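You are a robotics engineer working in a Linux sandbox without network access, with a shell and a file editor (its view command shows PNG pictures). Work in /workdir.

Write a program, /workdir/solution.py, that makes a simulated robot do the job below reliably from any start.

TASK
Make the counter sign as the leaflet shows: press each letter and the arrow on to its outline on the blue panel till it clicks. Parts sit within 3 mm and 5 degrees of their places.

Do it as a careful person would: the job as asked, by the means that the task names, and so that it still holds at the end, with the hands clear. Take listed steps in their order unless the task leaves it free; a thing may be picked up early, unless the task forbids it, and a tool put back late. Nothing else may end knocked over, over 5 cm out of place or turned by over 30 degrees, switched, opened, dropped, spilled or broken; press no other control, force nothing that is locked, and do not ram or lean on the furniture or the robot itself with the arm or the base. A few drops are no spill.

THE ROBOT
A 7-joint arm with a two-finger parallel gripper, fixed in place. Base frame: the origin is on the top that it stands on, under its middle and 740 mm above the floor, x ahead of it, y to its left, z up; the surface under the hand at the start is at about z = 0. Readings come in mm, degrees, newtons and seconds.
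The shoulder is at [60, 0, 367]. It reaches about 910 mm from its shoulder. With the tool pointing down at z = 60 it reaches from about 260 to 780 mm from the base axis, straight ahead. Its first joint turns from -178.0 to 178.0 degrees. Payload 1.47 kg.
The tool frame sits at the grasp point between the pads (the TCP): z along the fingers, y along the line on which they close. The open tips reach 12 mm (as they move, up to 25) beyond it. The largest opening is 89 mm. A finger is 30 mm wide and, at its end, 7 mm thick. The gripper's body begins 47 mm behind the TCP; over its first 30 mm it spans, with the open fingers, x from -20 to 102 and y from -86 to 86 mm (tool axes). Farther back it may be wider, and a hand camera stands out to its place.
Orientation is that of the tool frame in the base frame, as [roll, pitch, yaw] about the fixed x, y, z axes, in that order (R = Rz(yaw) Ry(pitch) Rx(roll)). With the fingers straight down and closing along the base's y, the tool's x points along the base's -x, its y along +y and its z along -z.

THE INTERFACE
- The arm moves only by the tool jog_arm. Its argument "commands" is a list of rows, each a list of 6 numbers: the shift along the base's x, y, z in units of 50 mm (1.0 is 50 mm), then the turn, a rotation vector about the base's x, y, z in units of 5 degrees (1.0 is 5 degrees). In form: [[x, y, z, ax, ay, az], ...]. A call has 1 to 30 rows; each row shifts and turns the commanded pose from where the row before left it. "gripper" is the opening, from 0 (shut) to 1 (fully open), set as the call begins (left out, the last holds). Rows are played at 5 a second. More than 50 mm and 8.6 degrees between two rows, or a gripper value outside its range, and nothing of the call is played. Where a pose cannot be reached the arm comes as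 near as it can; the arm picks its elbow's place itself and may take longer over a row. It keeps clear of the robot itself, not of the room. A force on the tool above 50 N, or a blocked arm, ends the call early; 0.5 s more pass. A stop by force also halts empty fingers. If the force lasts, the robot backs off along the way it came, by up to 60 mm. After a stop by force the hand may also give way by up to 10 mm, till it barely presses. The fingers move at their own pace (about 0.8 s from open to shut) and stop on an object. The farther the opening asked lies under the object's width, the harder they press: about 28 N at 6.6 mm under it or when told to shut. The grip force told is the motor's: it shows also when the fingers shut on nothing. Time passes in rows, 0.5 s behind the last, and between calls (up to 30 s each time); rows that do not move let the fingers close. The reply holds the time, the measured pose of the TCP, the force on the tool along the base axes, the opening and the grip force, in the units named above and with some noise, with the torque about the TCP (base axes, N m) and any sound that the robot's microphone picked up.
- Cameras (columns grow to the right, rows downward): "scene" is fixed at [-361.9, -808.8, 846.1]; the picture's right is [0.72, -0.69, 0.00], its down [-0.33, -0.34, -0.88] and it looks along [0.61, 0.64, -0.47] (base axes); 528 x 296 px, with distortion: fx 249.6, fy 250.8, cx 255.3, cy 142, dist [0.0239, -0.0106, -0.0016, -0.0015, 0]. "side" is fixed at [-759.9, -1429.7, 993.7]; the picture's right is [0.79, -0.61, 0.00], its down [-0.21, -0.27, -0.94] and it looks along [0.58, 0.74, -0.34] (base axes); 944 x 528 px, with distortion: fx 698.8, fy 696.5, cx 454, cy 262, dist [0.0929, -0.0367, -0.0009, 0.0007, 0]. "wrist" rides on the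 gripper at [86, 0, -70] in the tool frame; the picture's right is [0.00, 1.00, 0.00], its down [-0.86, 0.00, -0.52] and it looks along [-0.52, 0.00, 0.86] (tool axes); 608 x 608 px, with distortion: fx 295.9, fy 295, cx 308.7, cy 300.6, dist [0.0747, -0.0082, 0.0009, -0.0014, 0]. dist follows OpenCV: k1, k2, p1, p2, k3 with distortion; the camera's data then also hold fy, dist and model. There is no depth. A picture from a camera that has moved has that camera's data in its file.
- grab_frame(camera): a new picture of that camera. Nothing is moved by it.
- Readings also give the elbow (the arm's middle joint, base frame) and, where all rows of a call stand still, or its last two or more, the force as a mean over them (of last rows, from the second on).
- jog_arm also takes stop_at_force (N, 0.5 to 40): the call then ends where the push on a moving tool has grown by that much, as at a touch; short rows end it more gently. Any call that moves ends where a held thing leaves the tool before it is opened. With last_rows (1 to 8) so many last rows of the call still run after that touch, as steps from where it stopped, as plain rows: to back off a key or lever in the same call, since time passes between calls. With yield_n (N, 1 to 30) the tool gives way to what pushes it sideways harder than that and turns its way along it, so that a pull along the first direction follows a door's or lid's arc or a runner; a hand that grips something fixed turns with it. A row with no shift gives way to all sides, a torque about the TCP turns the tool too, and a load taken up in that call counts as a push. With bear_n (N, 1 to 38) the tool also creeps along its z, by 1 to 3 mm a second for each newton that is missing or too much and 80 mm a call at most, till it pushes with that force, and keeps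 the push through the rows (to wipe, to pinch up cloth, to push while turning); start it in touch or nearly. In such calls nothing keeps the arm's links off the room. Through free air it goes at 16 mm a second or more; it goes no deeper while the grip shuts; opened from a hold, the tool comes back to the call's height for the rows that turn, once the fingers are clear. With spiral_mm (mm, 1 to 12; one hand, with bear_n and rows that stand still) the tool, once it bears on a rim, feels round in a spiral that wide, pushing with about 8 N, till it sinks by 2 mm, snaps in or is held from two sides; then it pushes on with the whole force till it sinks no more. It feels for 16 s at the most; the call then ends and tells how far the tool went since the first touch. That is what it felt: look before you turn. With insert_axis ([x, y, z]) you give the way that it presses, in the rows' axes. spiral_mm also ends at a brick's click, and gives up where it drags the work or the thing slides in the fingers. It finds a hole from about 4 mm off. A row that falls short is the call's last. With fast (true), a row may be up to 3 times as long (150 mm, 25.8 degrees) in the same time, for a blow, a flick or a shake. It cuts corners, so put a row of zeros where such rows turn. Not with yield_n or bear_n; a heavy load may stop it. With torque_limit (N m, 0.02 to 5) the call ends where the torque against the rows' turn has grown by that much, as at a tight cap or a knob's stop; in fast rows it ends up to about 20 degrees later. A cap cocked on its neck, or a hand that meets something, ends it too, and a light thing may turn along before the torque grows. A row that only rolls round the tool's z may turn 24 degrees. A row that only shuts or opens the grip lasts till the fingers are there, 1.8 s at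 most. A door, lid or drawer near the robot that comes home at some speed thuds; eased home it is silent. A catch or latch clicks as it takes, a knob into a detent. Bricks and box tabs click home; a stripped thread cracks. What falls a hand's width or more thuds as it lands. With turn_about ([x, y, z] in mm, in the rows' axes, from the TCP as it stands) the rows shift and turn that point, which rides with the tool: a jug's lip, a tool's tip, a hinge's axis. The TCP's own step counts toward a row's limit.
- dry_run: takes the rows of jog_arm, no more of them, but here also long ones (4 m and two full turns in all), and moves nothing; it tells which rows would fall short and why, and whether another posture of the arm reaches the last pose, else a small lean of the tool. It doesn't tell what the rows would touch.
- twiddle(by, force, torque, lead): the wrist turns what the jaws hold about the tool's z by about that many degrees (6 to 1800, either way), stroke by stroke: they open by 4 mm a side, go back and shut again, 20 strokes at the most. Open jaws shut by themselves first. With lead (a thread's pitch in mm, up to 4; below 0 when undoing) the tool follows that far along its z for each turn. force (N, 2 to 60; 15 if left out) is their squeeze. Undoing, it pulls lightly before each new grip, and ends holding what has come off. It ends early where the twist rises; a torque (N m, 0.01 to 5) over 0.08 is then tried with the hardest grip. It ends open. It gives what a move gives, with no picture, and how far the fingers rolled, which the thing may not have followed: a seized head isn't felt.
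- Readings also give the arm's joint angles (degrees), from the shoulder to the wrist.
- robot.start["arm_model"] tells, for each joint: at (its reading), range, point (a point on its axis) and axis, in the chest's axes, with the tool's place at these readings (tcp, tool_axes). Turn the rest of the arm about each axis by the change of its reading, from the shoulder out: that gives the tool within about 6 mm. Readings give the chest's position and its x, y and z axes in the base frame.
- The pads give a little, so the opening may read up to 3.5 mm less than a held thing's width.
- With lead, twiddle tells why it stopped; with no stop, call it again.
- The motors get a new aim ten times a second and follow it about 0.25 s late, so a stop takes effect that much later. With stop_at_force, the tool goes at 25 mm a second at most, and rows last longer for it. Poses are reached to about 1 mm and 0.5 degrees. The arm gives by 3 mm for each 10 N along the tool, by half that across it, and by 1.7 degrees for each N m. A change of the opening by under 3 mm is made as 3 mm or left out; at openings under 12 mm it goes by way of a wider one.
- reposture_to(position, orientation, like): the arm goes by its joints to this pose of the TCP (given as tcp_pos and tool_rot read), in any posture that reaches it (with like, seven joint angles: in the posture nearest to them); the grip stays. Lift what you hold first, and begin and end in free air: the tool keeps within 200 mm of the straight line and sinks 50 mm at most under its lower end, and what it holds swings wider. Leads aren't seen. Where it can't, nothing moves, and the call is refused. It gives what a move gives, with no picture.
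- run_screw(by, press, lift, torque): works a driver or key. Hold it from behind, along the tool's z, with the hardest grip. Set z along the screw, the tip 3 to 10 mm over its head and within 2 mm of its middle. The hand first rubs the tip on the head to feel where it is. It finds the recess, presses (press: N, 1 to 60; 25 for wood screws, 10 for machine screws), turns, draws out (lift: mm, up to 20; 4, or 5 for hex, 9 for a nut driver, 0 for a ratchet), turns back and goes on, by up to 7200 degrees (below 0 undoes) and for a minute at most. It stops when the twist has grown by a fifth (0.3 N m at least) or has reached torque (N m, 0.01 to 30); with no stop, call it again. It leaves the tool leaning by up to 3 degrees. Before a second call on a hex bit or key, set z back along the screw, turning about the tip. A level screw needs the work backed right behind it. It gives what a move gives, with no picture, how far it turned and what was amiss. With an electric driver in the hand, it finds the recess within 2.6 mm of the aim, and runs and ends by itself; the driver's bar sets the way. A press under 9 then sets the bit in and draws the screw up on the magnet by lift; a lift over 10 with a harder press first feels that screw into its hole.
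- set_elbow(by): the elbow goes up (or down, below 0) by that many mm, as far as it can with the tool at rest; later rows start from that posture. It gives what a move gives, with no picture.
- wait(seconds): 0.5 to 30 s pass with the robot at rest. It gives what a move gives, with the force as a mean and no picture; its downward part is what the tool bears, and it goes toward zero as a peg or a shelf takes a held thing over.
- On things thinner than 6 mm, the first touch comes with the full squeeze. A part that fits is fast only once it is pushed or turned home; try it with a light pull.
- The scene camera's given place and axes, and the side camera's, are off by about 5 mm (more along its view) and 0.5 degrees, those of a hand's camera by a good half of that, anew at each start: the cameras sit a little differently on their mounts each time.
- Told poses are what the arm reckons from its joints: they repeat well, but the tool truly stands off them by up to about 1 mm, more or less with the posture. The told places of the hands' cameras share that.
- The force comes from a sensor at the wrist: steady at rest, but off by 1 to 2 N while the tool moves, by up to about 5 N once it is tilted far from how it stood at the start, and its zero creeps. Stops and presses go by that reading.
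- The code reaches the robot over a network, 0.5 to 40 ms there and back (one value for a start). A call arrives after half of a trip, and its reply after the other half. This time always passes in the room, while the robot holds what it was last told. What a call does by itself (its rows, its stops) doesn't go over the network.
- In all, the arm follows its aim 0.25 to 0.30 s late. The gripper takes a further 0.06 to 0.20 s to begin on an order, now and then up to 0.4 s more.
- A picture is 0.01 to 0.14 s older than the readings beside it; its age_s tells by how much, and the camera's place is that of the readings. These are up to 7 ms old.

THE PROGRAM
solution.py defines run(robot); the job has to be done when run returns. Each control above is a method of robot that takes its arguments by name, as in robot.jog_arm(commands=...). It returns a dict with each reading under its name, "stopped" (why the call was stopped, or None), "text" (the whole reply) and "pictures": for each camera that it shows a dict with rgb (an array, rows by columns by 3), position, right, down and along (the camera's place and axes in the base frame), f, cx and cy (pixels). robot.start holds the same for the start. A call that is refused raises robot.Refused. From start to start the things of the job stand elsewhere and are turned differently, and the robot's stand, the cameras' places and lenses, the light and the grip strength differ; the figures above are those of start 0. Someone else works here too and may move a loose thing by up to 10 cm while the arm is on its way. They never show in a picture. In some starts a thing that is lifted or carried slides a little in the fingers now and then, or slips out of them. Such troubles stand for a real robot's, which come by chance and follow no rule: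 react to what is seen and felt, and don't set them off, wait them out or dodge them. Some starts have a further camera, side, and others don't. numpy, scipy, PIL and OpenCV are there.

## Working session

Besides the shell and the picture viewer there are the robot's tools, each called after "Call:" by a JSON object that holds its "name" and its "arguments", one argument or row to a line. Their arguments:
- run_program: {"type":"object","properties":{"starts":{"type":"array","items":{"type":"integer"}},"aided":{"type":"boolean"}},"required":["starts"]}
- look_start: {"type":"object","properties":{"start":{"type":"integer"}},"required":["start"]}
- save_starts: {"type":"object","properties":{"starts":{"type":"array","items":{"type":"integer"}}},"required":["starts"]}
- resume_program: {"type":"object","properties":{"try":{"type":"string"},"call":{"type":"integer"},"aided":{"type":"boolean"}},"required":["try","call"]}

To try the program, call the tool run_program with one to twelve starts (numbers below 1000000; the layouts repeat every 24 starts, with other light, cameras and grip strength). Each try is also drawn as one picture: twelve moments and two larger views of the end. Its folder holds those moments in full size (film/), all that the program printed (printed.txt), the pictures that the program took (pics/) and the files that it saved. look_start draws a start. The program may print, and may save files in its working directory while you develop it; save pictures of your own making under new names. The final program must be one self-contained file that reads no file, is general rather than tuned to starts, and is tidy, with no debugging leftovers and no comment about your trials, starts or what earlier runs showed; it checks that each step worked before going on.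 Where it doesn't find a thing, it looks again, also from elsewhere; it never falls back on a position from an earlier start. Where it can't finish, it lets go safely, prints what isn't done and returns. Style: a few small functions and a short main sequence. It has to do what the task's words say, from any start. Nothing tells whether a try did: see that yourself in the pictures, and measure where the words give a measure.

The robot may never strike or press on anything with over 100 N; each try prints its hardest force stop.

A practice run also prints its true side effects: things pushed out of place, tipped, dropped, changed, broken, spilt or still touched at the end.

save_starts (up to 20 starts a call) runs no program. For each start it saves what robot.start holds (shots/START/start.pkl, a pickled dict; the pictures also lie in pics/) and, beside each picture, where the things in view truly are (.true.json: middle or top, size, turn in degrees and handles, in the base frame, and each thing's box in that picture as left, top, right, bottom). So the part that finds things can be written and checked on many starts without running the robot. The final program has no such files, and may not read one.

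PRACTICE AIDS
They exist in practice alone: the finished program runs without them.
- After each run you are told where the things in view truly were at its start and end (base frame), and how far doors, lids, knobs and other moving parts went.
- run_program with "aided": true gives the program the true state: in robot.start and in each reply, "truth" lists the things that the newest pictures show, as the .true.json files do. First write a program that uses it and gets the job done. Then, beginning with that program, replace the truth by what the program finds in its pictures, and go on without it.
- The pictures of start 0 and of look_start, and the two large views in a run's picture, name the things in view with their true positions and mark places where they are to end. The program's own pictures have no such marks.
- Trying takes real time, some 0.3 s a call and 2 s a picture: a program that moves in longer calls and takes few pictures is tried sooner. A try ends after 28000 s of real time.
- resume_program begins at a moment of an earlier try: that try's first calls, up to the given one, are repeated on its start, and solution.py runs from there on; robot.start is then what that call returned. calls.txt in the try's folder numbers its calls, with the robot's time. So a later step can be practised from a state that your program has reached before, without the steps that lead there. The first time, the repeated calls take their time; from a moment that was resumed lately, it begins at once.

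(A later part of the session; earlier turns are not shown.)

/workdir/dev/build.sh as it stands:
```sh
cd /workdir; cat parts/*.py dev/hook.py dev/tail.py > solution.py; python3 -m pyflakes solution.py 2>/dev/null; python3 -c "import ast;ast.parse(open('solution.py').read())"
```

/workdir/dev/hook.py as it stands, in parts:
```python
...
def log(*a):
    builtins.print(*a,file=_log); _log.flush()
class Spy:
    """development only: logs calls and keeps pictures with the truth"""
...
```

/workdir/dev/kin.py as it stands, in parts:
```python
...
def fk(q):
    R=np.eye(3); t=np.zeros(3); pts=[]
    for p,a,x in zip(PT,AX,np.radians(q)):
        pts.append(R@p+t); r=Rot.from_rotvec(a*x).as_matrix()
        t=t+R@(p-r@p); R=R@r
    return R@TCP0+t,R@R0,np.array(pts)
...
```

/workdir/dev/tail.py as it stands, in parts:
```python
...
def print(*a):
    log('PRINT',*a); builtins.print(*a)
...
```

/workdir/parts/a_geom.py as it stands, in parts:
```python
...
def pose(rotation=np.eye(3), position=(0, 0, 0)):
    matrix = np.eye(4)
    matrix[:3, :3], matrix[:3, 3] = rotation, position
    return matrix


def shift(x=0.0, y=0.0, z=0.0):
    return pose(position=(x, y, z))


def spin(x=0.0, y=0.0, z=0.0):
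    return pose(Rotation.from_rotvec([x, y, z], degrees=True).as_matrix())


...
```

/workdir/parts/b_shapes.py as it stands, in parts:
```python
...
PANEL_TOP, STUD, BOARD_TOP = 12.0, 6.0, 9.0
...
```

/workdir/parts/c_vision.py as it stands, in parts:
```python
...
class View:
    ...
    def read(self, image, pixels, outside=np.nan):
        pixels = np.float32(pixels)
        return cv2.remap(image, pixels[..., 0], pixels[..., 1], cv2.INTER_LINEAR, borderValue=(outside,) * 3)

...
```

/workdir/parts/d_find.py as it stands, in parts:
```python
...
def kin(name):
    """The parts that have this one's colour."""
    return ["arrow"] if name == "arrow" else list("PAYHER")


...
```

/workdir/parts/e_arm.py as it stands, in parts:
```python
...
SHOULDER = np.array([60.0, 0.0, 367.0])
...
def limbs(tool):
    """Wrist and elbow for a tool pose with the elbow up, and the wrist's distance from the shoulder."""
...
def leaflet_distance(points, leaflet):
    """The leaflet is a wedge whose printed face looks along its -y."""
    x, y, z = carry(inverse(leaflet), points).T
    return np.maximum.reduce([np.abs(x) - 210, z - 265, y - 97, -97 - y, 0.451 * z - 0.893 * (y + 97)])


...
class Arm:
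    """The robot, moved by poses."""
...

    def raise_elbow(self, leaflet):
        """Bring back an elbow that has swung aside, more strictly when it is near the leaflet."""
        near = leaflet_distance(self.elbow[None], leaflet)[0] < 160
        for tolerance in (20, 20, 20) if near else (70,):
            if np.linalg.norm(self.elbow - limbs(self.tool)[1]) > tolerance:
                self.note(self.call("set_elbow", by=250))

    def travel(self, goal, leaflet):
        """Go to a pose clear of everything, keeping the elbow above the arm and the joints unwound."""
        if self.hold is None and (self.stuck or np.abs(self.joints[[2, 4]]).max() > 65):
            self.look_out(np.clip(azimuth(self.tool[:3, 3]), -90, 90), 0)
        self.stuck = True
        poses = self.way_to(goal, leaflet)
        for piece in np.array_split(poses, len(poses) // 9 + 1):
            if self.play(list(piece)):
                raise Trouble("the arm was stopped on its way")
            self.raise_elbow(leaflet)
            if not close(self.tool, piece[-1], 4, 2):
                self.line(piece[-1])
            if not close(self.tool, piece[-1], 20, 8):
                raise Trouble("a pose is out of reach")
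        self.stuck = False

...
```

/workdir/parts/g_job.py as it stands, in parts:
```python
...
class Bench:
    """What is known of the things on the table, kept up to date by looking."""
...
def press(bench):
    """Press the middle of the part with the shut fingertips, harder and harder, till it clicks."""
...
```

```bash
cd /workdir && cmp solution.py dev/old/final_d.py && cmp solution.py runs/036_start4800/solution.py && echo same; cat > /tmp/end2.py <<'E'
import numpy as np
D={
4800:((287,-191,-97),[(338,-100,-97),(330,-163,-97),(322,-227,-97),(315,-291,-97),(258,-90,83),(251,-154,-97),(243,-219,-97),(235,-281,-97)]),
4801:((451,-67,137),[(494,-162,137),(447,-118,137),(400,-75,137),(353,-31,137),(548,-103,137),(501,-59,137),(454,-15,137),(407,28,137)]),
4802:((504,-73,66),[(428,-144,66),(454,-86,66),(480,-27,66),(506,31,66),(501,-177,-114),(527,-118,66),(553,-59,66),(579,-2,66)]),
4803:((583,-85,34),[(481,-106,34),(534,-70,34),(587,-34,34),(640,2,34),(526,-172,34),(579,-136,34),(633,-100,34),(685,-64,34)]),
4804:((482,-151,47),[(387,-194,47),(431,-147,47),(474,-100,47),(518,-53,47),(445,-248,-133),(489,-202,47),(533,-154,47),(576,-108,47)]),
4805:((364,-321,179),[(460,-362,179),(396,-362,-180),(332,-361,179),(267,-360,179),(460,-282,-1),(396,-282,179),(331,-281,180),(268,-280,179)]),
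4806:((372,46,-33),[(313,132,-33),(367,97,-34),(420,62,-33),(474,26,-33),(269,65,147),(323,30,-33),(377,-6,-33),(430,-40,-33)]),
4807:((367,-405,-174),[(467,-435,-174),(403,-442,-174),(340,-449,-173),(275,-456,-174),(458,-355,-174),(394,-362,-174),(330,-369,-174),(267,-376,-174)]),
4808:((520,-48,150),[(583,-131,150),(527,-99,151),(472,-67,150),(416,-35,150),(623,-62,150),(567,-30,150),(511,3,150),(456,34,150)]),
4809:((559,-71,143),[(612,-160,143),(561,-122,144),(510,-84,143),(458,-45,144),(660,-96,143),(609,-58,143),(557,-19,143),(506,19,143)]),
4810:((271,209,-93),[(316,302,-93),(313,239,-93),(310,175,-93),(306,110,-93),(237,307,-93),(233,243,-93),(230,178,-93),(226,115,-93)]),
4811:((506,-62,132),[(540,-160,132),(498,-112,132),(455,-65,132),(412,-17,132),(600,-107,-48),(557,-59,132),(514,-11,132),(472,36,132)]),
}
E
sed -n '/^S=/,$p' /tmp/end.py >> /tmp/end2.py; python3 /tmp/end2.py; ls runs/036_start4806; cat runs/036_start4806/printed.txt; grep -v -E "^[0-9]+ [0-9.]+ s [a-z_]+$" runs/036_start4806/calls.txt | head
```

```text
same
4800 1.3 0
4801 1.1 0
4802 1.0 0
4803 0.6 0
4804 0.9 0
4805 1.0 1
4806 1.2 1
4807 1.2 1
4808 1.1 1
4809 0.9 1
4810 0.9 0
4811 0.6 0
calls.txt
film
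film.png
pics
printed.txt
solution.py
A: the part slipped out of the fingers
A: the part slipped out of the fingers
A: the part slipped out of the fingers
H: the part slipped out of the fingers
H: the arm was stopped on its way
The sign is made: all parts have clicked home.
```

View /workdir/runs/036_start4806/film.png

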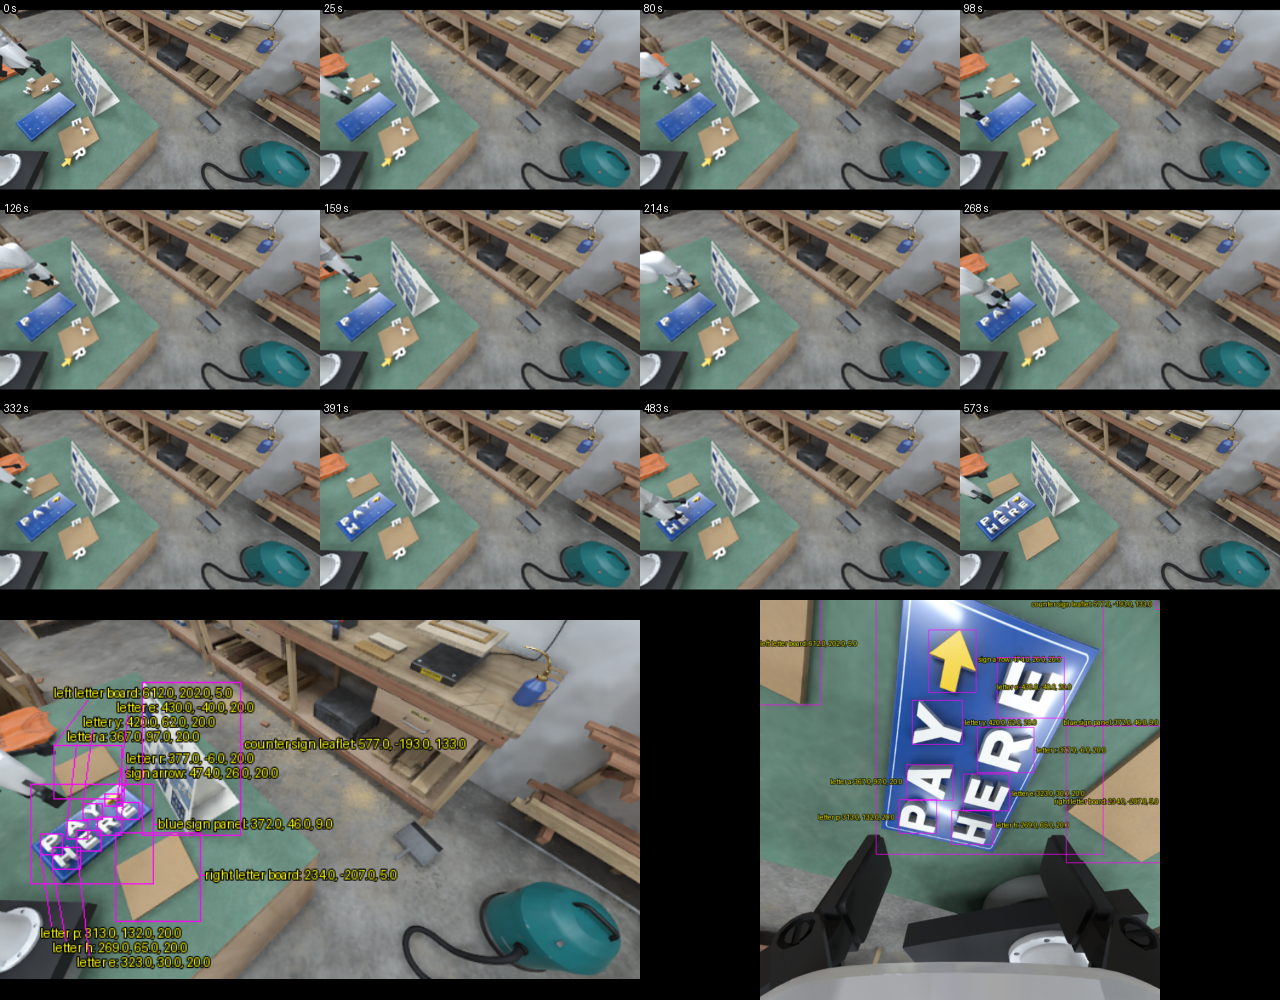

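```bash
cd /workdir && awk '$2>300 && $2<375' runs/036_start4806/calls.txt | tr '\n' ';'; echo; grep -h -B3 -A3 "stopped on its way" runs/0*/log.txt | cut -c1-330 | head -40
```

```text
202 301.3 s jog_arm;203 301.4 s dry_run;204 304.3 s jog_arm;205 306.5 s jog_arm;206 306.6 s grab_frame;207 306.7 s dry_run;208 307.4 s jog_arm;209 307.5 s grab_frame;210 309.1 s jog_arm;211 311.3 s jog_arm;212 313.2 s jog_arm;213 314.4 s jog_arm;214 315.8 s jog_arm;215 315.8 s grab_frame;216 317.7 s jog_arm;217 317.8 s dry_run;218 318.9 s jog_arm;219 321.6 s jog_arm;220 322.5 s jog_arm;221 323.5 s jog_arm;222 324.5 s jog_arm;223 325.5 s jog_arm;224 326.6 s jog_arm;225 328.0 s jog_arm;226 329.7 s dry_run;227 332.2 s jog_arm;228 334.6 s jog_arm;229 334.6 s grab_frame;230 335.5 s dry_run;231 336.5 s jog_arm;232 337.2 s jog_arm;233 339.4 s jog_arm;234 341.1 s jog_arm;235 342.5 s jog_arm;236 343.3 s jog_arm;237 344.9 s jog_arm;238 344.9 s dry_run;239 346.1 s jog_arm;240 346.1 s grab_frame;241 349.6 s dry_run;242 350.6 s jog_arm;243 351.8 s jog_arm;244 351.8 s grab_frame;245 353.0 s dry_run;246 355.3 s jog_arm;247 357.5 s jog_arm;248 359.7 s jog_arm;249 360.8 s set_elbow;250 361.6 s jog_arm;251 361.6 s grab_frame;252 362.8 s dry_run;253 363.7 s jog_arm;254 364.5 s jog_arm;255 366.7 s jog_arm;256 368.4 s jog_arm;257 369.8 s jog_arm;258 369.8 s dry_run;259 372.0 s jog_arm;260 373.8 s jog_arm;261 373.8 s grab_frame;262 373.9 s dry_run;263 374.7 s jog_arm;264 374.7 s grab_frame;
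offset 4 [ 0.2  -0.15  1.08  0.63 -0.06 -0.03] 0.7533823272470634
  [236] jog_ {'commands': 1, 'gripper': 0.0} t=359.3 p=[267.4, 65.4, 143.1] r=[-179.9, 0.1, -32.4] F=[0.1, -0.4, 0.3] M=[0.05, 0.03, 0.01] w=0.0/22.2 q=[-3, -31, 30, 178, 29, 33, 31] mean force: [0.2, -0.41, 0.02] | stops so far: 1
  [237] jog_ {'commands': 2} t=360.2 p=[268.9, 65.4, 122.5] r=[-179.9, 0.2, -32.4] F=[1.0, 0.2, 0.7] M=[-0.02, 0.1, 0.02] w=0.0/21.7 q=[-4, -22, 32, 178, 30, 24, 31] stops so far: 2 | stopped in row 2: the arm was blocked (arm near the robot's body); the commanded pose is now the measured one
PRINT H: the arm was stopped on its way
  [238] jog_ {'commands': 1} t=360.9 p=[268.3, 65.2, 122.2] r=[-180.0, 0.3, -32.4] F=[0.2, -0.2, 0.1] M=[0.02, 0.04, 0.02] w=0.0/21.2 q=[-4, -22, 32, 178, 30, 24, 31] mean force: [0.23, -0.29, 0.07] | stops so far: 2
  [239] jog_ {'commands': 1, 'gripper': 1.0} t=362.5 p=[268.3, 65.2, 122.1] r=[-180.0, 0.3, -32.4] F=[0.3, -0.3, 0.0] M=[0.03, 0.06, 0.01] w=88.8/0.1 q=[-4, -22, 32, 178, 30, 24, 31] mean force: [0.24, -0.27, 0.05] | stops so far: 2
  [240] jog_ {'commands': 2} t=363.4 p=[303.5, 78.6, 167.7] r=[168.8, 9.4, -33.4] F=[1.0, 0.0, 0.0] M=[0.0, 0.15, -0.01] w=88.8/0.1 q=[-17, -16, 36, 158, 12, 50, 41] stops so far: 2
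--
  [612] jog_ {'commands': 5} t=1145.9 p=[304.8, -579.6, 96.1] r=[-168.4, -29.0, -69.2] F=[0.2, 0.3, -0.1] M=[-0.06, 0.02, -0.02] w=0.0/22.2 q=[82, -47, -155, 111, -40, -1, 22] 
  [613] set_ {'by': 250} t=1147.7 p=[304.0, -580.0, 95.5] r=[-168.4, -29.0, -69.3] F=[0.2, -0.2, -0.2] M=[-0.02, 0.02, -0.02] w=0.0/22.0 q=[94, -43, -158, 112, 31, -2, -38] out of reach, approached as far as the arm can: row 1
  [614] jog_ {'commands': 5} t=1149.5 p=[332.4, -700.0, 97.6] r=[179.6, -59.1, -48.0] F=[0.3, 0.0, -1.4] M=[-0.11, -0.07, -0.04] w=0.0/21.0 q=[73, -79, -129, 90, -2, -20, -62] the forearm leant on something, up to 30 N | stops so far: 1 | stopped in row 5: the arm was blocked; the commanded pose is now the measured one
spoil failed the arm was stopped on its way
  [615] jog_ {'commands': 1} t=1150.2 p=[333.7, -699.9, 98.8] r=[179.7, -59.3, -47.9] F=[0.8, -0.1, -0.1] M=[-0.01, 0.06, -0.08] w=0.0/21.9 q=[73, -79, -129, 90, -2, -20, -62] mean force: [0.83, -0.05, -0.14] | heard: thud, thud | stops so far: 1
  [616] jog_ {'commands': 1, 'gripper': 1.0} t=1151.8 p=[333.7, -699.9, 98.6] r=[179.7, -59.3, -47.9] F=[0.9, -0.1, -0.2] M=[-0.02, 0.06, -0.09] w=88.9/0.0 q=[73, -79, -129, 90, -2, -20, -62] mean force: [0.84, -0.12, -0.12] | stops so far: 1
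  [617] jog_ {'commands': 8} t=1154.0 p=[324.4, -681.8, 167.2] r=[174.6, -10.9, -42.7] F=[0.2, 0.3, -0.4] M=[-0.07, 0.03, -0.02] w=88.9/0.0 q=[108, -55, -174, 65, -6, 48, -23] stops so far: 1
```

```bash
cd /workdir && awk '$2>=373 && $2<440' runs/036_start4806/calls.txt | tr '\n' ';'; echo; grep -l "near the robot's body" runs/0*/log.txt; cat > solution.py <<'E'
def run(robot):
    print(robot.start["text"])
E
```

```text
260 373.8 s jog_arm;261 373.8 s grab_frame;262 373.9 s dry_run;263 374.7 s jog_arm;264 374.7 s grab_frame;265 375.6 s jog_arm;266 378.1 s jog_arm;267 379.8 s jog_arm;268 381.0 s jog_arm;269 382.2 s jog_arm;270 382.2 s grab_frame;271 384.2 s jog_arm;272 384.3 s dry_run;273 385.8 s jog_arm;274 386.6 s jog_arm;275 388.4 s jog_arm;276 390.6 s jog_arm;277 394.0 s reposture_to;278 394.0 s dry_run;279 396.2 s jog_arm;280 396.2 s grab_frame;281 399.7 s dry_run;282 401.9 s jog_arm;283 401.9 s grab_frame;284 409.7 s dry_run;285 411.5 s jog_arm;286 412.7 s jog_arm;287 412.7 s grab_frame;288 413.6 s dry_run;289 414.6 s jog_arm;290 415.4 s jog_arm;291 417.6 s jog_arm;292 419.3 s jog_arm;293 420.4 s jog_arm;294 420.5 s dry_run;295 421.2 s jog_arm;296 421.3 s grab_frame;297 421.7 s dry_run;298 422.4 s jog_arm;299 422.5 s grab_frame;300 423.6 s jog_arm;301 425.8 s jog_arm;302 427.0 s jog_arm;303 428.1 s jog_arm;304 429.5 s jog_arm;305 429.6 s grab_frame;306 431.6 s jog_arm;307 431.6 s dry_run;308 433.8 s jog_arm;309 436.5 s jog_arm;310 437.6 s jog_arm;311 438.6 s jog_arm;312 439.9 s jog_arm;
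runs/011_start54/log.txt
```

Call:
{"name": "resume_program", "arguments": {
  "try": "036_start4806",
  "call": 273
}}

```text
start 4806: the program ran to its end; ended at 386 s after 0 calls; force stops 0; side effects: none; picture: runs/037_start4806/film.png
truly, at the start (base frame, mm): blue sign panel middle [372.0, 46.0, 9.0], turned -33.0 degrees; letter p middle [563.0, 148.0, 17.0], turned 126.0 degrees; letter a middle [634.0, 101.0, 17.0], turned 159.0 degrees; letter y middle [267.0, -235.0, 17.0], turned 147.0 degrees; sign arrow middle [102.0, -205.0, 14.0], turned -45.0 degrees; letter h middle [546.0, 269.0, 16.0], turned 155.0 degrees; letter e middle [640.0, 302.0, 17.0], turned 152.0 degrees; letter r middle [144.0, -255.0, 14.0], turned -146.0 degrees; letter e middle [312.0, -174.0, 17.0], turned -148.0 degrees; counter sign leaflet middle [577.0, -193.0, 133.0], turned -140.0 degrees; right letter board middle [234.0, -207.0, 5.0], turned -142.0 degrees; left letter board middle [612.0, 202.0, 5.0], turned -135.0 degrees
truly, at the end (base frame, mm): blue sign panel middle [372.0, 46.0, 9.0], turned -33.0 degrees; letter p middle [313.0, 132.0, 20.0], turned -33.0 degrees; letter a middle [367.0, 97.0, 20.0], turned -34.0 degrees; letter y middle [420.0, 62.0, 20.0], turned -33.0 degrees; sign arrow middle [474.0, 26.0, 20.0], turned -33.0 degrees; letter h middle [270.0, 65.0, 21.0], turned 147.0 degrees; letter e middle [640.0, 302.0, 17.0], turned 152.0 degrees; letter r middle [144.0, -255.0, 14.0], turned -146.0 degrees; letter e middle [312.0, -174.0, 17.0], turned -148.0 degrees; right letter board middle [234.0, -207.0, 5.0], turned -142.0 degrees; left letter board middle [612.0, 202.0, 5.0], turned -135.0 degrees; counter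 sign leaflet middle [577.0, -193.0, 133.0], turned -140.0 degrees
t: 385.8
tcp_pos: [269.0, 63.9, 86.2]
tool_rot: [-174.5, -5.4, 124.1]
force: [0.4, -0.5, 0.0]
moment: [0.07, 0.06, -0.02]
gripper_width: 0.0
gripper_force: 22.7
joint angles: [-27.8, -4.7, 48.5, 172.2, 23.3, 19.0, -126.4]
elbow: [88.1, 30.0, 662.0]
joints allow a turn about the tool's z of: [10.0, -50.0]
chest position: [-0.1, -0.1, 366.7]
chest axes: [[1.0, 0.0, 0.0], [0.0, 1.0, 0.0], [0.0, 0.0, 1.0]]
stops so far: 1
stopped in row 5: the arm was blocked (arm near the robot's body); the commanded pose is now the measured one
```

```bash
cd /workdir && cp dev/old/final_d.py solution.py && cat runs/037*/printed.txt; python3 - <<'E'
import re,glob,collections
rows=[]
for f in sorted(glob.glob('runs/0[23]*/log.txt')):
    best=(0,)
    for l in open(f):
        m=re.search(r' q=\[(.*?)\]',l)
        if m:
            q=list(map(int,m.group(1).split(',')))
            if q[3]>best[0]: best=(q[3],q,re.search(r'p=\[.*?\] r=\[.*?\]',l).group(0))
    rows.append((*best,f[5:-8]))
print(*sorted(rows,key=lambda r:-r[0])[:14],sep='\n')
E
```

```text
t: 385.8
tcp_pos: [269.0, 63.9, 86.2]
tool_rot: [-174.5, -5.4, 124.1]
force: [0.4, -0.5, 0.0]
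moment: [0.07, 0.06, -0.02]
gripper_width: 0.0
gripper_force: 22.7
joint angles: [-27.8, -4.7, 48.5, 172.2, 23.3, 19.0, -126.4]
elbow: [88.1, 30.0, 662.0]
joints allow a turn about the tool's z of: [10.0, -50.0]
chest position: [-0.1, -0.1, 366.7]
chest axes: [[1.0, 0.0, 0.0], [0.0, 1.0, 0.0], [0.0, 0.0, 1.0]]
stops so far: 1
stopped in row 5: the arm was blocked (arm near the robot's body); the commanded pose is now the measured one
(177, [20, -11, 12, 177, -1, 26, -14], 'p=[218.6, 84.1, 94.2] r=[-179.7, 12.2, 45.8]', '021_start107')
(177, [35, -6, -22, 177, -21, 9, 32], 'p=[271.8, 71.8, 89.1] r=[179.0, -0.1, 1.0]', '021_start94')
(176, [34, -10, -4, 176, -9, 26, -8], 'p=[220.4, 86.2, 95.2] r=[-179.8, 12.2, 45.7]', '020_start83')
(176, [46, -9, -46, 176, 16, 12, -28], 'p=[282.3, 24.6, 90.7] r=[-170.3, -0.4, 12.8]', '029_start1232')
(176, [39, -14, -83, 176, -1, 6, -104], 'p=[278.3, -109.9, 91.8] r=[176.3, -13.7, 61.3]', '029_start1240')
(176, [36, -7, -33, 176, 29, 12, -37], 'p=[281.5, 21.8, 90.9] r=[-170.1, -1.0, 12.0]', '035_start3008')
(175, [-39, -5, -7, 175, -5, 10, 5], 'p=[227.9, -166.3, 91.0] r=[179.7, 0.3, -45.7]', '020_start87')
(175, [38, -12, -75, 175, 21, 7, -119], 'p=[277.7, -110.0, 92.4] r=[176.1, -14.0, 61.9]', '021_start88')
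(175, [30, -4, 22, 175, 9, 9, -5], 'p=[218.3, 179.7, 89.9] r=[179.9, -0.1, 48.1]', '021_start93')
(175, [64, -4, -17, 175, -7, 10, 6], 'p=[216.7, 180.6, 90.4] r=[180.0, 0.2, 47.8]', '029_start1245')
(174, [-5, -5, 15, 174, 47, 15, -49], 'p=[283.6, 23.1, 90.9] r=[-170.8, -1.4, 12.8]', '020_start80')
(174, [19, -13, 35, 174, 24, 18, 35], 'p=[229.0, 176.5, 113.1] r=[-179.9, -0.1, -4.0]', '020_start82')
(174, [8, -9, -11, 174, -10, 28, -24], 'p=[249.4, -10.3, 95.6] r=[-175.8, 12.1, 30.8]', '020_start84')
(174, [-8, -3, 14, 174, 4, 10, 66], 'p=[303.1, 20.7, 90.3] r=[179.5, 0.1, -63.2]', '021_start86')
```

```bash
cd /workdir && cat > /tmp/g.py <<'E'
import re,glob
exec(''.join(open(f).read() for f in sorted(glob.glob('/workdir/parts/*.py')))); log=lambda *a:None
from scipy.spatial.transform import Rotation as Rot
exec(open('/workdir/dev/kin.py').read())
np.set_printoptions(precision=0,suppress=True,linewidth=200)
def row(q,tag):
    p,R,pts=fk(q); t=pose(R,p)
    return (round(np.hypot(*(pts[4]-SHOULDER)[:2])),round(limbs(t)[2]),'wrist z',round(pts[4][2]),'span',round(np.linalg.norm(pts[4]-SHOULDER)),q,'elbow off',round(np.linalg.norm(pts[3]-limbs(t)[1])),tag)
print(row([-27.8,-4.7,48.5,172.2,23.3,19.0,-126.4],'BLOCKED 4806')); print(row([-4,-22,32,178,30,24,31],'BLOCKED 011'))
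rows=[]
for f in sorted(glob.glob('/workdir/runs/0[123]*/log.txt')):
    if '033_' in f: continue
    rs=[]
    for l in open(f):
        m=re.search(r' q=\[(.*?)\]',l)
        if m:
            q=list(map(int,m.group(1).split(',')))
            if q[3]>166: rs.append(row(q,f[14:-8]))
    if rs: rows.append(min(rs)); rows.append(max(rs,key=lambda r:r[6][2]))
print(*sorted(set(map(str,rows)),key=lambda s:int(s[1:].split(',')[0]))[:45],sep='\n')
E
python3 /tmp/g.py
```

```text
(177, 175, 'wrist z', 341, 'span', 179, [-27.8, -4.7, 48.5, 172.2, 23.3, 19.0, -126.4], 'elbow off', 23, 'BLOCKED 4806')
(149, 143, 'wrist z', 369, 'span', 149, [-4, -22, 32, 178, 30, 24, 31], 'elbow off', 51, 'BLOCKED 011')
(87, 155, 'wrist z', 495, 'span', 155, [20, -73, -4, 177, -4, 67, 45], 'elbow off', 21, '010_start24')
(94, 180, 'wrist z', 521, 'span', 180, [30, -70, -4, 172, -6, 64, 33], 'elbow off', 23, '013_start55')
(94, 180, 'wrist z', 521, 'span', 180, [30, -70, -4, 172, -6, 64, 33], 'elbow off', 23, '012_start55')
(111, 191, 'wrist z', 522, 'span', 191, [36, -64, -4, 170, -4, 60, 32], 'elbow off', 21, '011_start53')
(120, 130, 'wrist z', 426, 'span', 134, [-96, -52, 23, 181, 23, 62, -2], 'elbow off', 70, '011_start54')
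(136, 139, 'wrist z', 338, 'span', 139, [-12, -9, 7, 180, -5, 21, -10], 'elbow off', 5, '011_start52')
(138, 137, 'wrist z', 346, 'span', 139, [-7, -13, 20, 180, -19, 20, 141], 'elbow off', 24, '010_start25')
(142, 159, 'wrist z', 293, 'span', 160, [-2, 12, 9, 176, -5, 5, 12], 'elbow off', 13, '011_start50')
(147, 169, 'wrist z', 281, 'span', 170, [14, 17, 8, 174, 13, -11, 8], 'elbow off', 3, '021_start94')
(151, 151, 'wrist z', 336, 'span', 155, [1, -9, -56, 177, 24, 8, -76], 'elbow off', 35, '015_start71')
(153, 184, 'wrist z', 472, 'span', 186, [-165, -48, -20, 171, -13, 81, 39], 'elbow off', 74, '012_start57')
(153, 185, 'wrist z', 472, 'span', 186, [-172, -46, -12, 171, -8, 80, 35], 'elbow off', 43, '012_start57')
(153, 174, 'wrist z', 282, 'span', 175, [14, 17, 8, 173, 13, -11, 8], 'elbow off', 3, '021_start94')
(154, 155, 'wrist z', 351, 'span', 155, [-3, -11, 7, 177, 2, 28, -3], 'elbow off', 7, '015_start74')
(154, 155, 'wrist z', 350, 'span', 155, [20, -11, 12, 177, -1, 26, -14], 'elbow off', 12, '021_start107')
(154, 159, 'wrist z', 326, 'span', 160, [28, -1, 0, 176, -12, 17, -5], 'elbow off', 3, '014_start59')
(155, 160, 'wrist z', 330, 'span', 160, [39, -14, -83, 176, -1, 6, -104], 'elbow off', 73, '029_start1240')
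(155, 159, 'wrist z', 329, 'span', 160, [13, -2, 16, 176, -10, 18, -7], 'elbow off', 0, '021_start107')
(155, 159, 'wrist z', 329, 'span', 160, [32, -2, -3, 176, -11, 18, -6], 'elbow off', 3, '020_start83')
(156, 165, 'wrist z', 315, 'span', 165, [24, 4, 1, 175, -3, 1, 50], 'elbow off', 2, '015_start69')
(157, 154, 'wrist z', 340, 'span', 160, [36, -7, -33, 176, 29, 12, -37], 'elbow off', 16, '035_start3008')
(158, 156, 'wrist z', 345, 'span', 160, [23, -8, -16, 176, -22, 24, -12], 'elbow off', 13, '011_start49')
(158, 158, 'wrist z', 341, 'span', 160, [46, -9, -46, 176, 16, 12, -28], 'elbow off', 32, '029_start1232')
(159, 180, 'wrist z', 281, 'span', 180, [-46, 17, 2, 172, 5, -8, -2], 'elbow off', 1, '020_start87')
(159, 161, 'wrist z', 323, 'span', 165, [59, -13, -95, 175, 22, 1, -119], 'elbow off', 61, '021_start88')
(159, 179, 'wrist z', 282, 'span', 180, [-47, 17, 6, 172, 13, -8, -8], 'elbow off', 1, '015_start63')
(161, 165, 'wrist z', 331, 'span', 165, [40, -15, -84, 175, -2, 6, -104], 'elbow off', 79, '015_start64')
(162, 164, 'wrist z', 336, 'span', 165, [30, -4, 22, 175, 9, 9, -5], 'elbow off', 10, '021_start93')
(162, 157, 'wrist z', 300, 'span', 175, [-34, 11, 23, 173, 49, -6, -55], 'elbow off', 10, '010_start24')
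(162, 164, 'wrist z', 336, 'span', 165, [64, -4, -17, 175, -7, 10, 6], 'elbow off', 7, '029_start1245')
(163, 153, 'wrist z', 342, 'span', 165, [2, -6, 6, 175, 41, 16, -45], 'elbow off', 8, '014_start56')
(164, 164, 'wrist z', 350, 'span', 165, [10, -9, 13, 175, 11, 38, 1], 'elbow off', 11, '015_start73')
(165, 169, 'wrist z', 325, 'span', 170, [8, 1, -11, 174, -11, 18, -22], 'elbow off', 3, '020_start84')
(165, 178, 'wrist z', 295, 'span', 180, [25, 13, -18, 172, 17, 8, -40], 'elbow off', 32, '014_start60')
(165, 185, 'wrist z', 282, 'span', 186, [-47, 17, 3, 171, 4, -8, -2], 'elbow off', 2, '020_start87')
(165, 169, 'wrist z', 325, 'span', 170, [39, 1, -41, 174, -10, 18, -22], 'elbow off', 0, '029_start1236')
(167, 170, 'wrist z', 335, 'span', 170, [-9, -3, 34, 174, 2, 10, 45], 'elbow off', 9, '015_start64')
(167, 170, 'wrist z', 336, 'span', 170, [-8, -3, 14, 174, 4, 10, 66], 'elbow off', 5, '021_start86')
(167, 170, 'wrist z', 336, 'span', 170, [12, -3, 0, 174, -1, 9, -6], 'elbow off', 0, '014_start59')
(167, 170, 'wrist z', 336, 'span', 170, [-70, -3, 15, 174, 5, 9, 106], 'elbow off', 5, '014_start78')
(167, 168, 'wrist z', 338, 'span', 170, [-64, -4, 30, 174, 17, 10, -135], 'elbow off', 14, '015_start72')
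(168, 155, 'wrist z', 342, 'span', 170, [-5, -5, 15, 174, 47, 15, -49], 'elbow off', 13, '020_start80')
(168, 166, 'wrist z', 316, 'span', 175, [-68, 5, 23, 173, -35, 2, 100], 'elbow off', 24, '014_start78')
(168, 160, 'wrist z', 342, 'span', 170, [-5, -9, -56, 174, 38, 23, -36], 'elbow off', 33, '035_start3023')
(170, 173, 'wrist z', 325, 'span', 175, [-2, 2, 43, 173, -18, 6, 62], 'elbow off', 13, '020_start82')
```

```bash
cd /workdir && cat > /tmp/press_tail.py <<'E'
def print(*a):
    log('PRINT',*a); builtins.print(*a)
def run(robot):
    bench = Bench(Arm(Spy(robot))); bench.done = 4
    bench.panel = shift(372, 46, PANEL_TOP) @ spin(z=-33.2); bench.leaflet = shift(577, -193) @ spin(z=-140)
    log(bench.arm.joints, limbs(bench.arm.tool)[2])
    try:
        press(bench); print("pressed, clicks", bench.arm.clicks)
    except Trouble as trouble:
        print("Stopped", trouble)
E
cat parts/*.py dev/hook.py /tmp/press_tail.py > solution.py
```

```text
(no output)
```

Call:
{"name": "resume_program", "arguments": {
  "try": "036_start4806",
  "call": 270
}}

```text
start 4806: the program ran to its end; ended at 390 s after 5 calls; force stops 0; side effects: none; picture: runs/038_start4806/film.png
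truly, at the start (base frame, mm): blue sign panel middle [372.0, 46.0, 9.0], turned -33.0 degrees; letter p middle [563.0, 148.0, 17.0], turned 126.0 degrees; letter a middle [634.0, 101.0, 17.0], turned 159.0 degrees; letter y middle [267.0, -235.0, 17.0], turned 147.0 degrees; sign arrow middle [102.0, -205.0, 14.0], turned -45.0 degrees; letter h middle [546.0, 269.0, 16.0], turned 155.0 degrees; letter e middle [640.0, 302.0, 17.0], turned 152.0 degrees; letter r middle [144.0, -255.0, 14.0], turned -146.0 degrees; letter e middle [312.0, -174.0, 17.0], turned -148.0 degrees; counter sign leaflet middle [577.0, -193.0, 133.0], turned -140.0 degrees; right letter board middle [234.0, -207.0, 5.0], turned -142.0 degrees; left letter board middle [612.0, 202.0, 5.0], turned -135.0 degrees
truly, at the end (base frame, mm): blue sign panel middle [372.0, 46.0, 9.0], turned -33.0 degrees; letter p middle [313.0, 132.0, 20.0], turned -33.0 degrees; letter a middle [367.0, 97.0, 20.0], turned -34.0 degrees; letter y middle [420.0, 62.0, 20.0], turned -33.0 degrees; sign arrow middle [474.0, 26.0, 20.0], turned -33.0 degrees; letter h middle [269.0, 65.0, 20.0], turned 147.0 degrees; letter e middle [640.0, 302.0, 17.0], turned 152.0 degrees; letter r middle [144.0, -255.0, 14.0], turned -146.0 degrees; letter e middle [312.0, -174.0, 17.0], turned -148.0 degrees; right letter board middle [234.0, -207.0, 5.0], turned -142.0 degrees; left letter board middle [612.0, 202.0, 5.0], turned -135.0 degrees; counter sign leaflet middle [577.0, -193.0, 133.0], turned -140.0 degrees
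pressed, clicks 1
```

```bash
cd /workdir && cp dev/old/final_d.py solution.py; cut -c1-300 runs/038*/log.txt
```

```text
[ -34.5   -8.    53.2  169.8   33.3   27.5 -160.4] 184.01357406024889
  [1] jog_ {'commands': 1, 'gripper': 0.0} t=384.4 p=[270.0, 65.1, 96.0] r=[-178.8, -11.7, 146.9] F=[0.6, -0.6, -0.1] M=[0.08, 0.09, -0.02] w=0.0/22.5 q=[-34, -8, 53, 170, 33, 27, -160] mean force: [0.37, -0.5, -0.13]
  [2] dry every row is in reach
  [3] jog_ {'commands': 6} t=386.2 p=[268.8, 63.8, 78.4] r=[-168.1, -0.2, 107.5] F=[0.4, -0.4, 0.2] M=[0.06, 0.06, -0.03] w=0.0/23.2 q=[-46, 2, 60, 169, -6, 22, -86] 
  [4] jog_ {'commands': 9, 'stop_at_force': 5} t=388.9 p=[269.2, 64.9, 53.6] r=[-168.0, 0.2, 107.0] F=[0.4, -0.4, 0.0] M=[0.06, 0.06, -0.02] w=0.0/22.4 q=[-33, 14, 40, 166, -36, 19, -65] heard: snap | stopped in row 9: the force on the tool changed by as much as was asked; the commanded pose now lie
touch [-0.02  0.59 -0.12  0.   -0.15  0.28] 12.000000000000018
pressed [-0.02  0.59 -0.12  0.   -0.15  0.28] [ 0.4 -0.4  0. ] 1
  [5] jog_ {'commands': 4} t=390.3 p=[269.0, 65.6, 118.8] r=[-168.1, 0.2, 107.1] F=[0.5, -0.5, 0.0] M=[0.07, 0.07, -0.03] w=0.0/22.8 q=[-34, -18, 59, 168, 28, 38, -109] 
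PRINT pressed, clicks 1
```

```bash
cd /workdir && python3 - <<'E'
def sub(p,old,new):
    s=open(p).read(); assert s.count(old)==1,(p,old); open(p,'w').write(s.replace(old,new))
p='parts/e_arm.py'
sub(p,'''    def raise_elbow(self, leaflet):
        """Bring back an elbow that has swung aside, more strictly when it is near the leaflet."""
        near = leaflet_distance(self.elbow[None], leaflet)[0] < 160
        for tolerance in (20, 20, 20) if near else (70,):
''','''    def raise_elbow(self, cramped):
        """Bring back an elbow that has swung aside, more strictly where there is little room."""
        for tolerance in (20, 20, 20) if cramped else (70,):
''')
sub(p,'''        if self.hold is None and (self.stuck or np.abs(self.joints[[2, 4]]).max() > 65):
''','''        folded = limbs(goal)[2] < 200       # the wrist comes near the shoulder
        if self.hold is None and (self.stuck or np.abs(self.joints[[2, 4]]).max() > (35 if folded else 65)):
''')
sub(p,"            self.raise_elbow(leaflet)\n","            self.raise_elbow(folded or leaflet_distance(self.elbow[None], leaflet)[0] < 160)\n")
E
sh dev/build.sh
```

```text
(no output)
```

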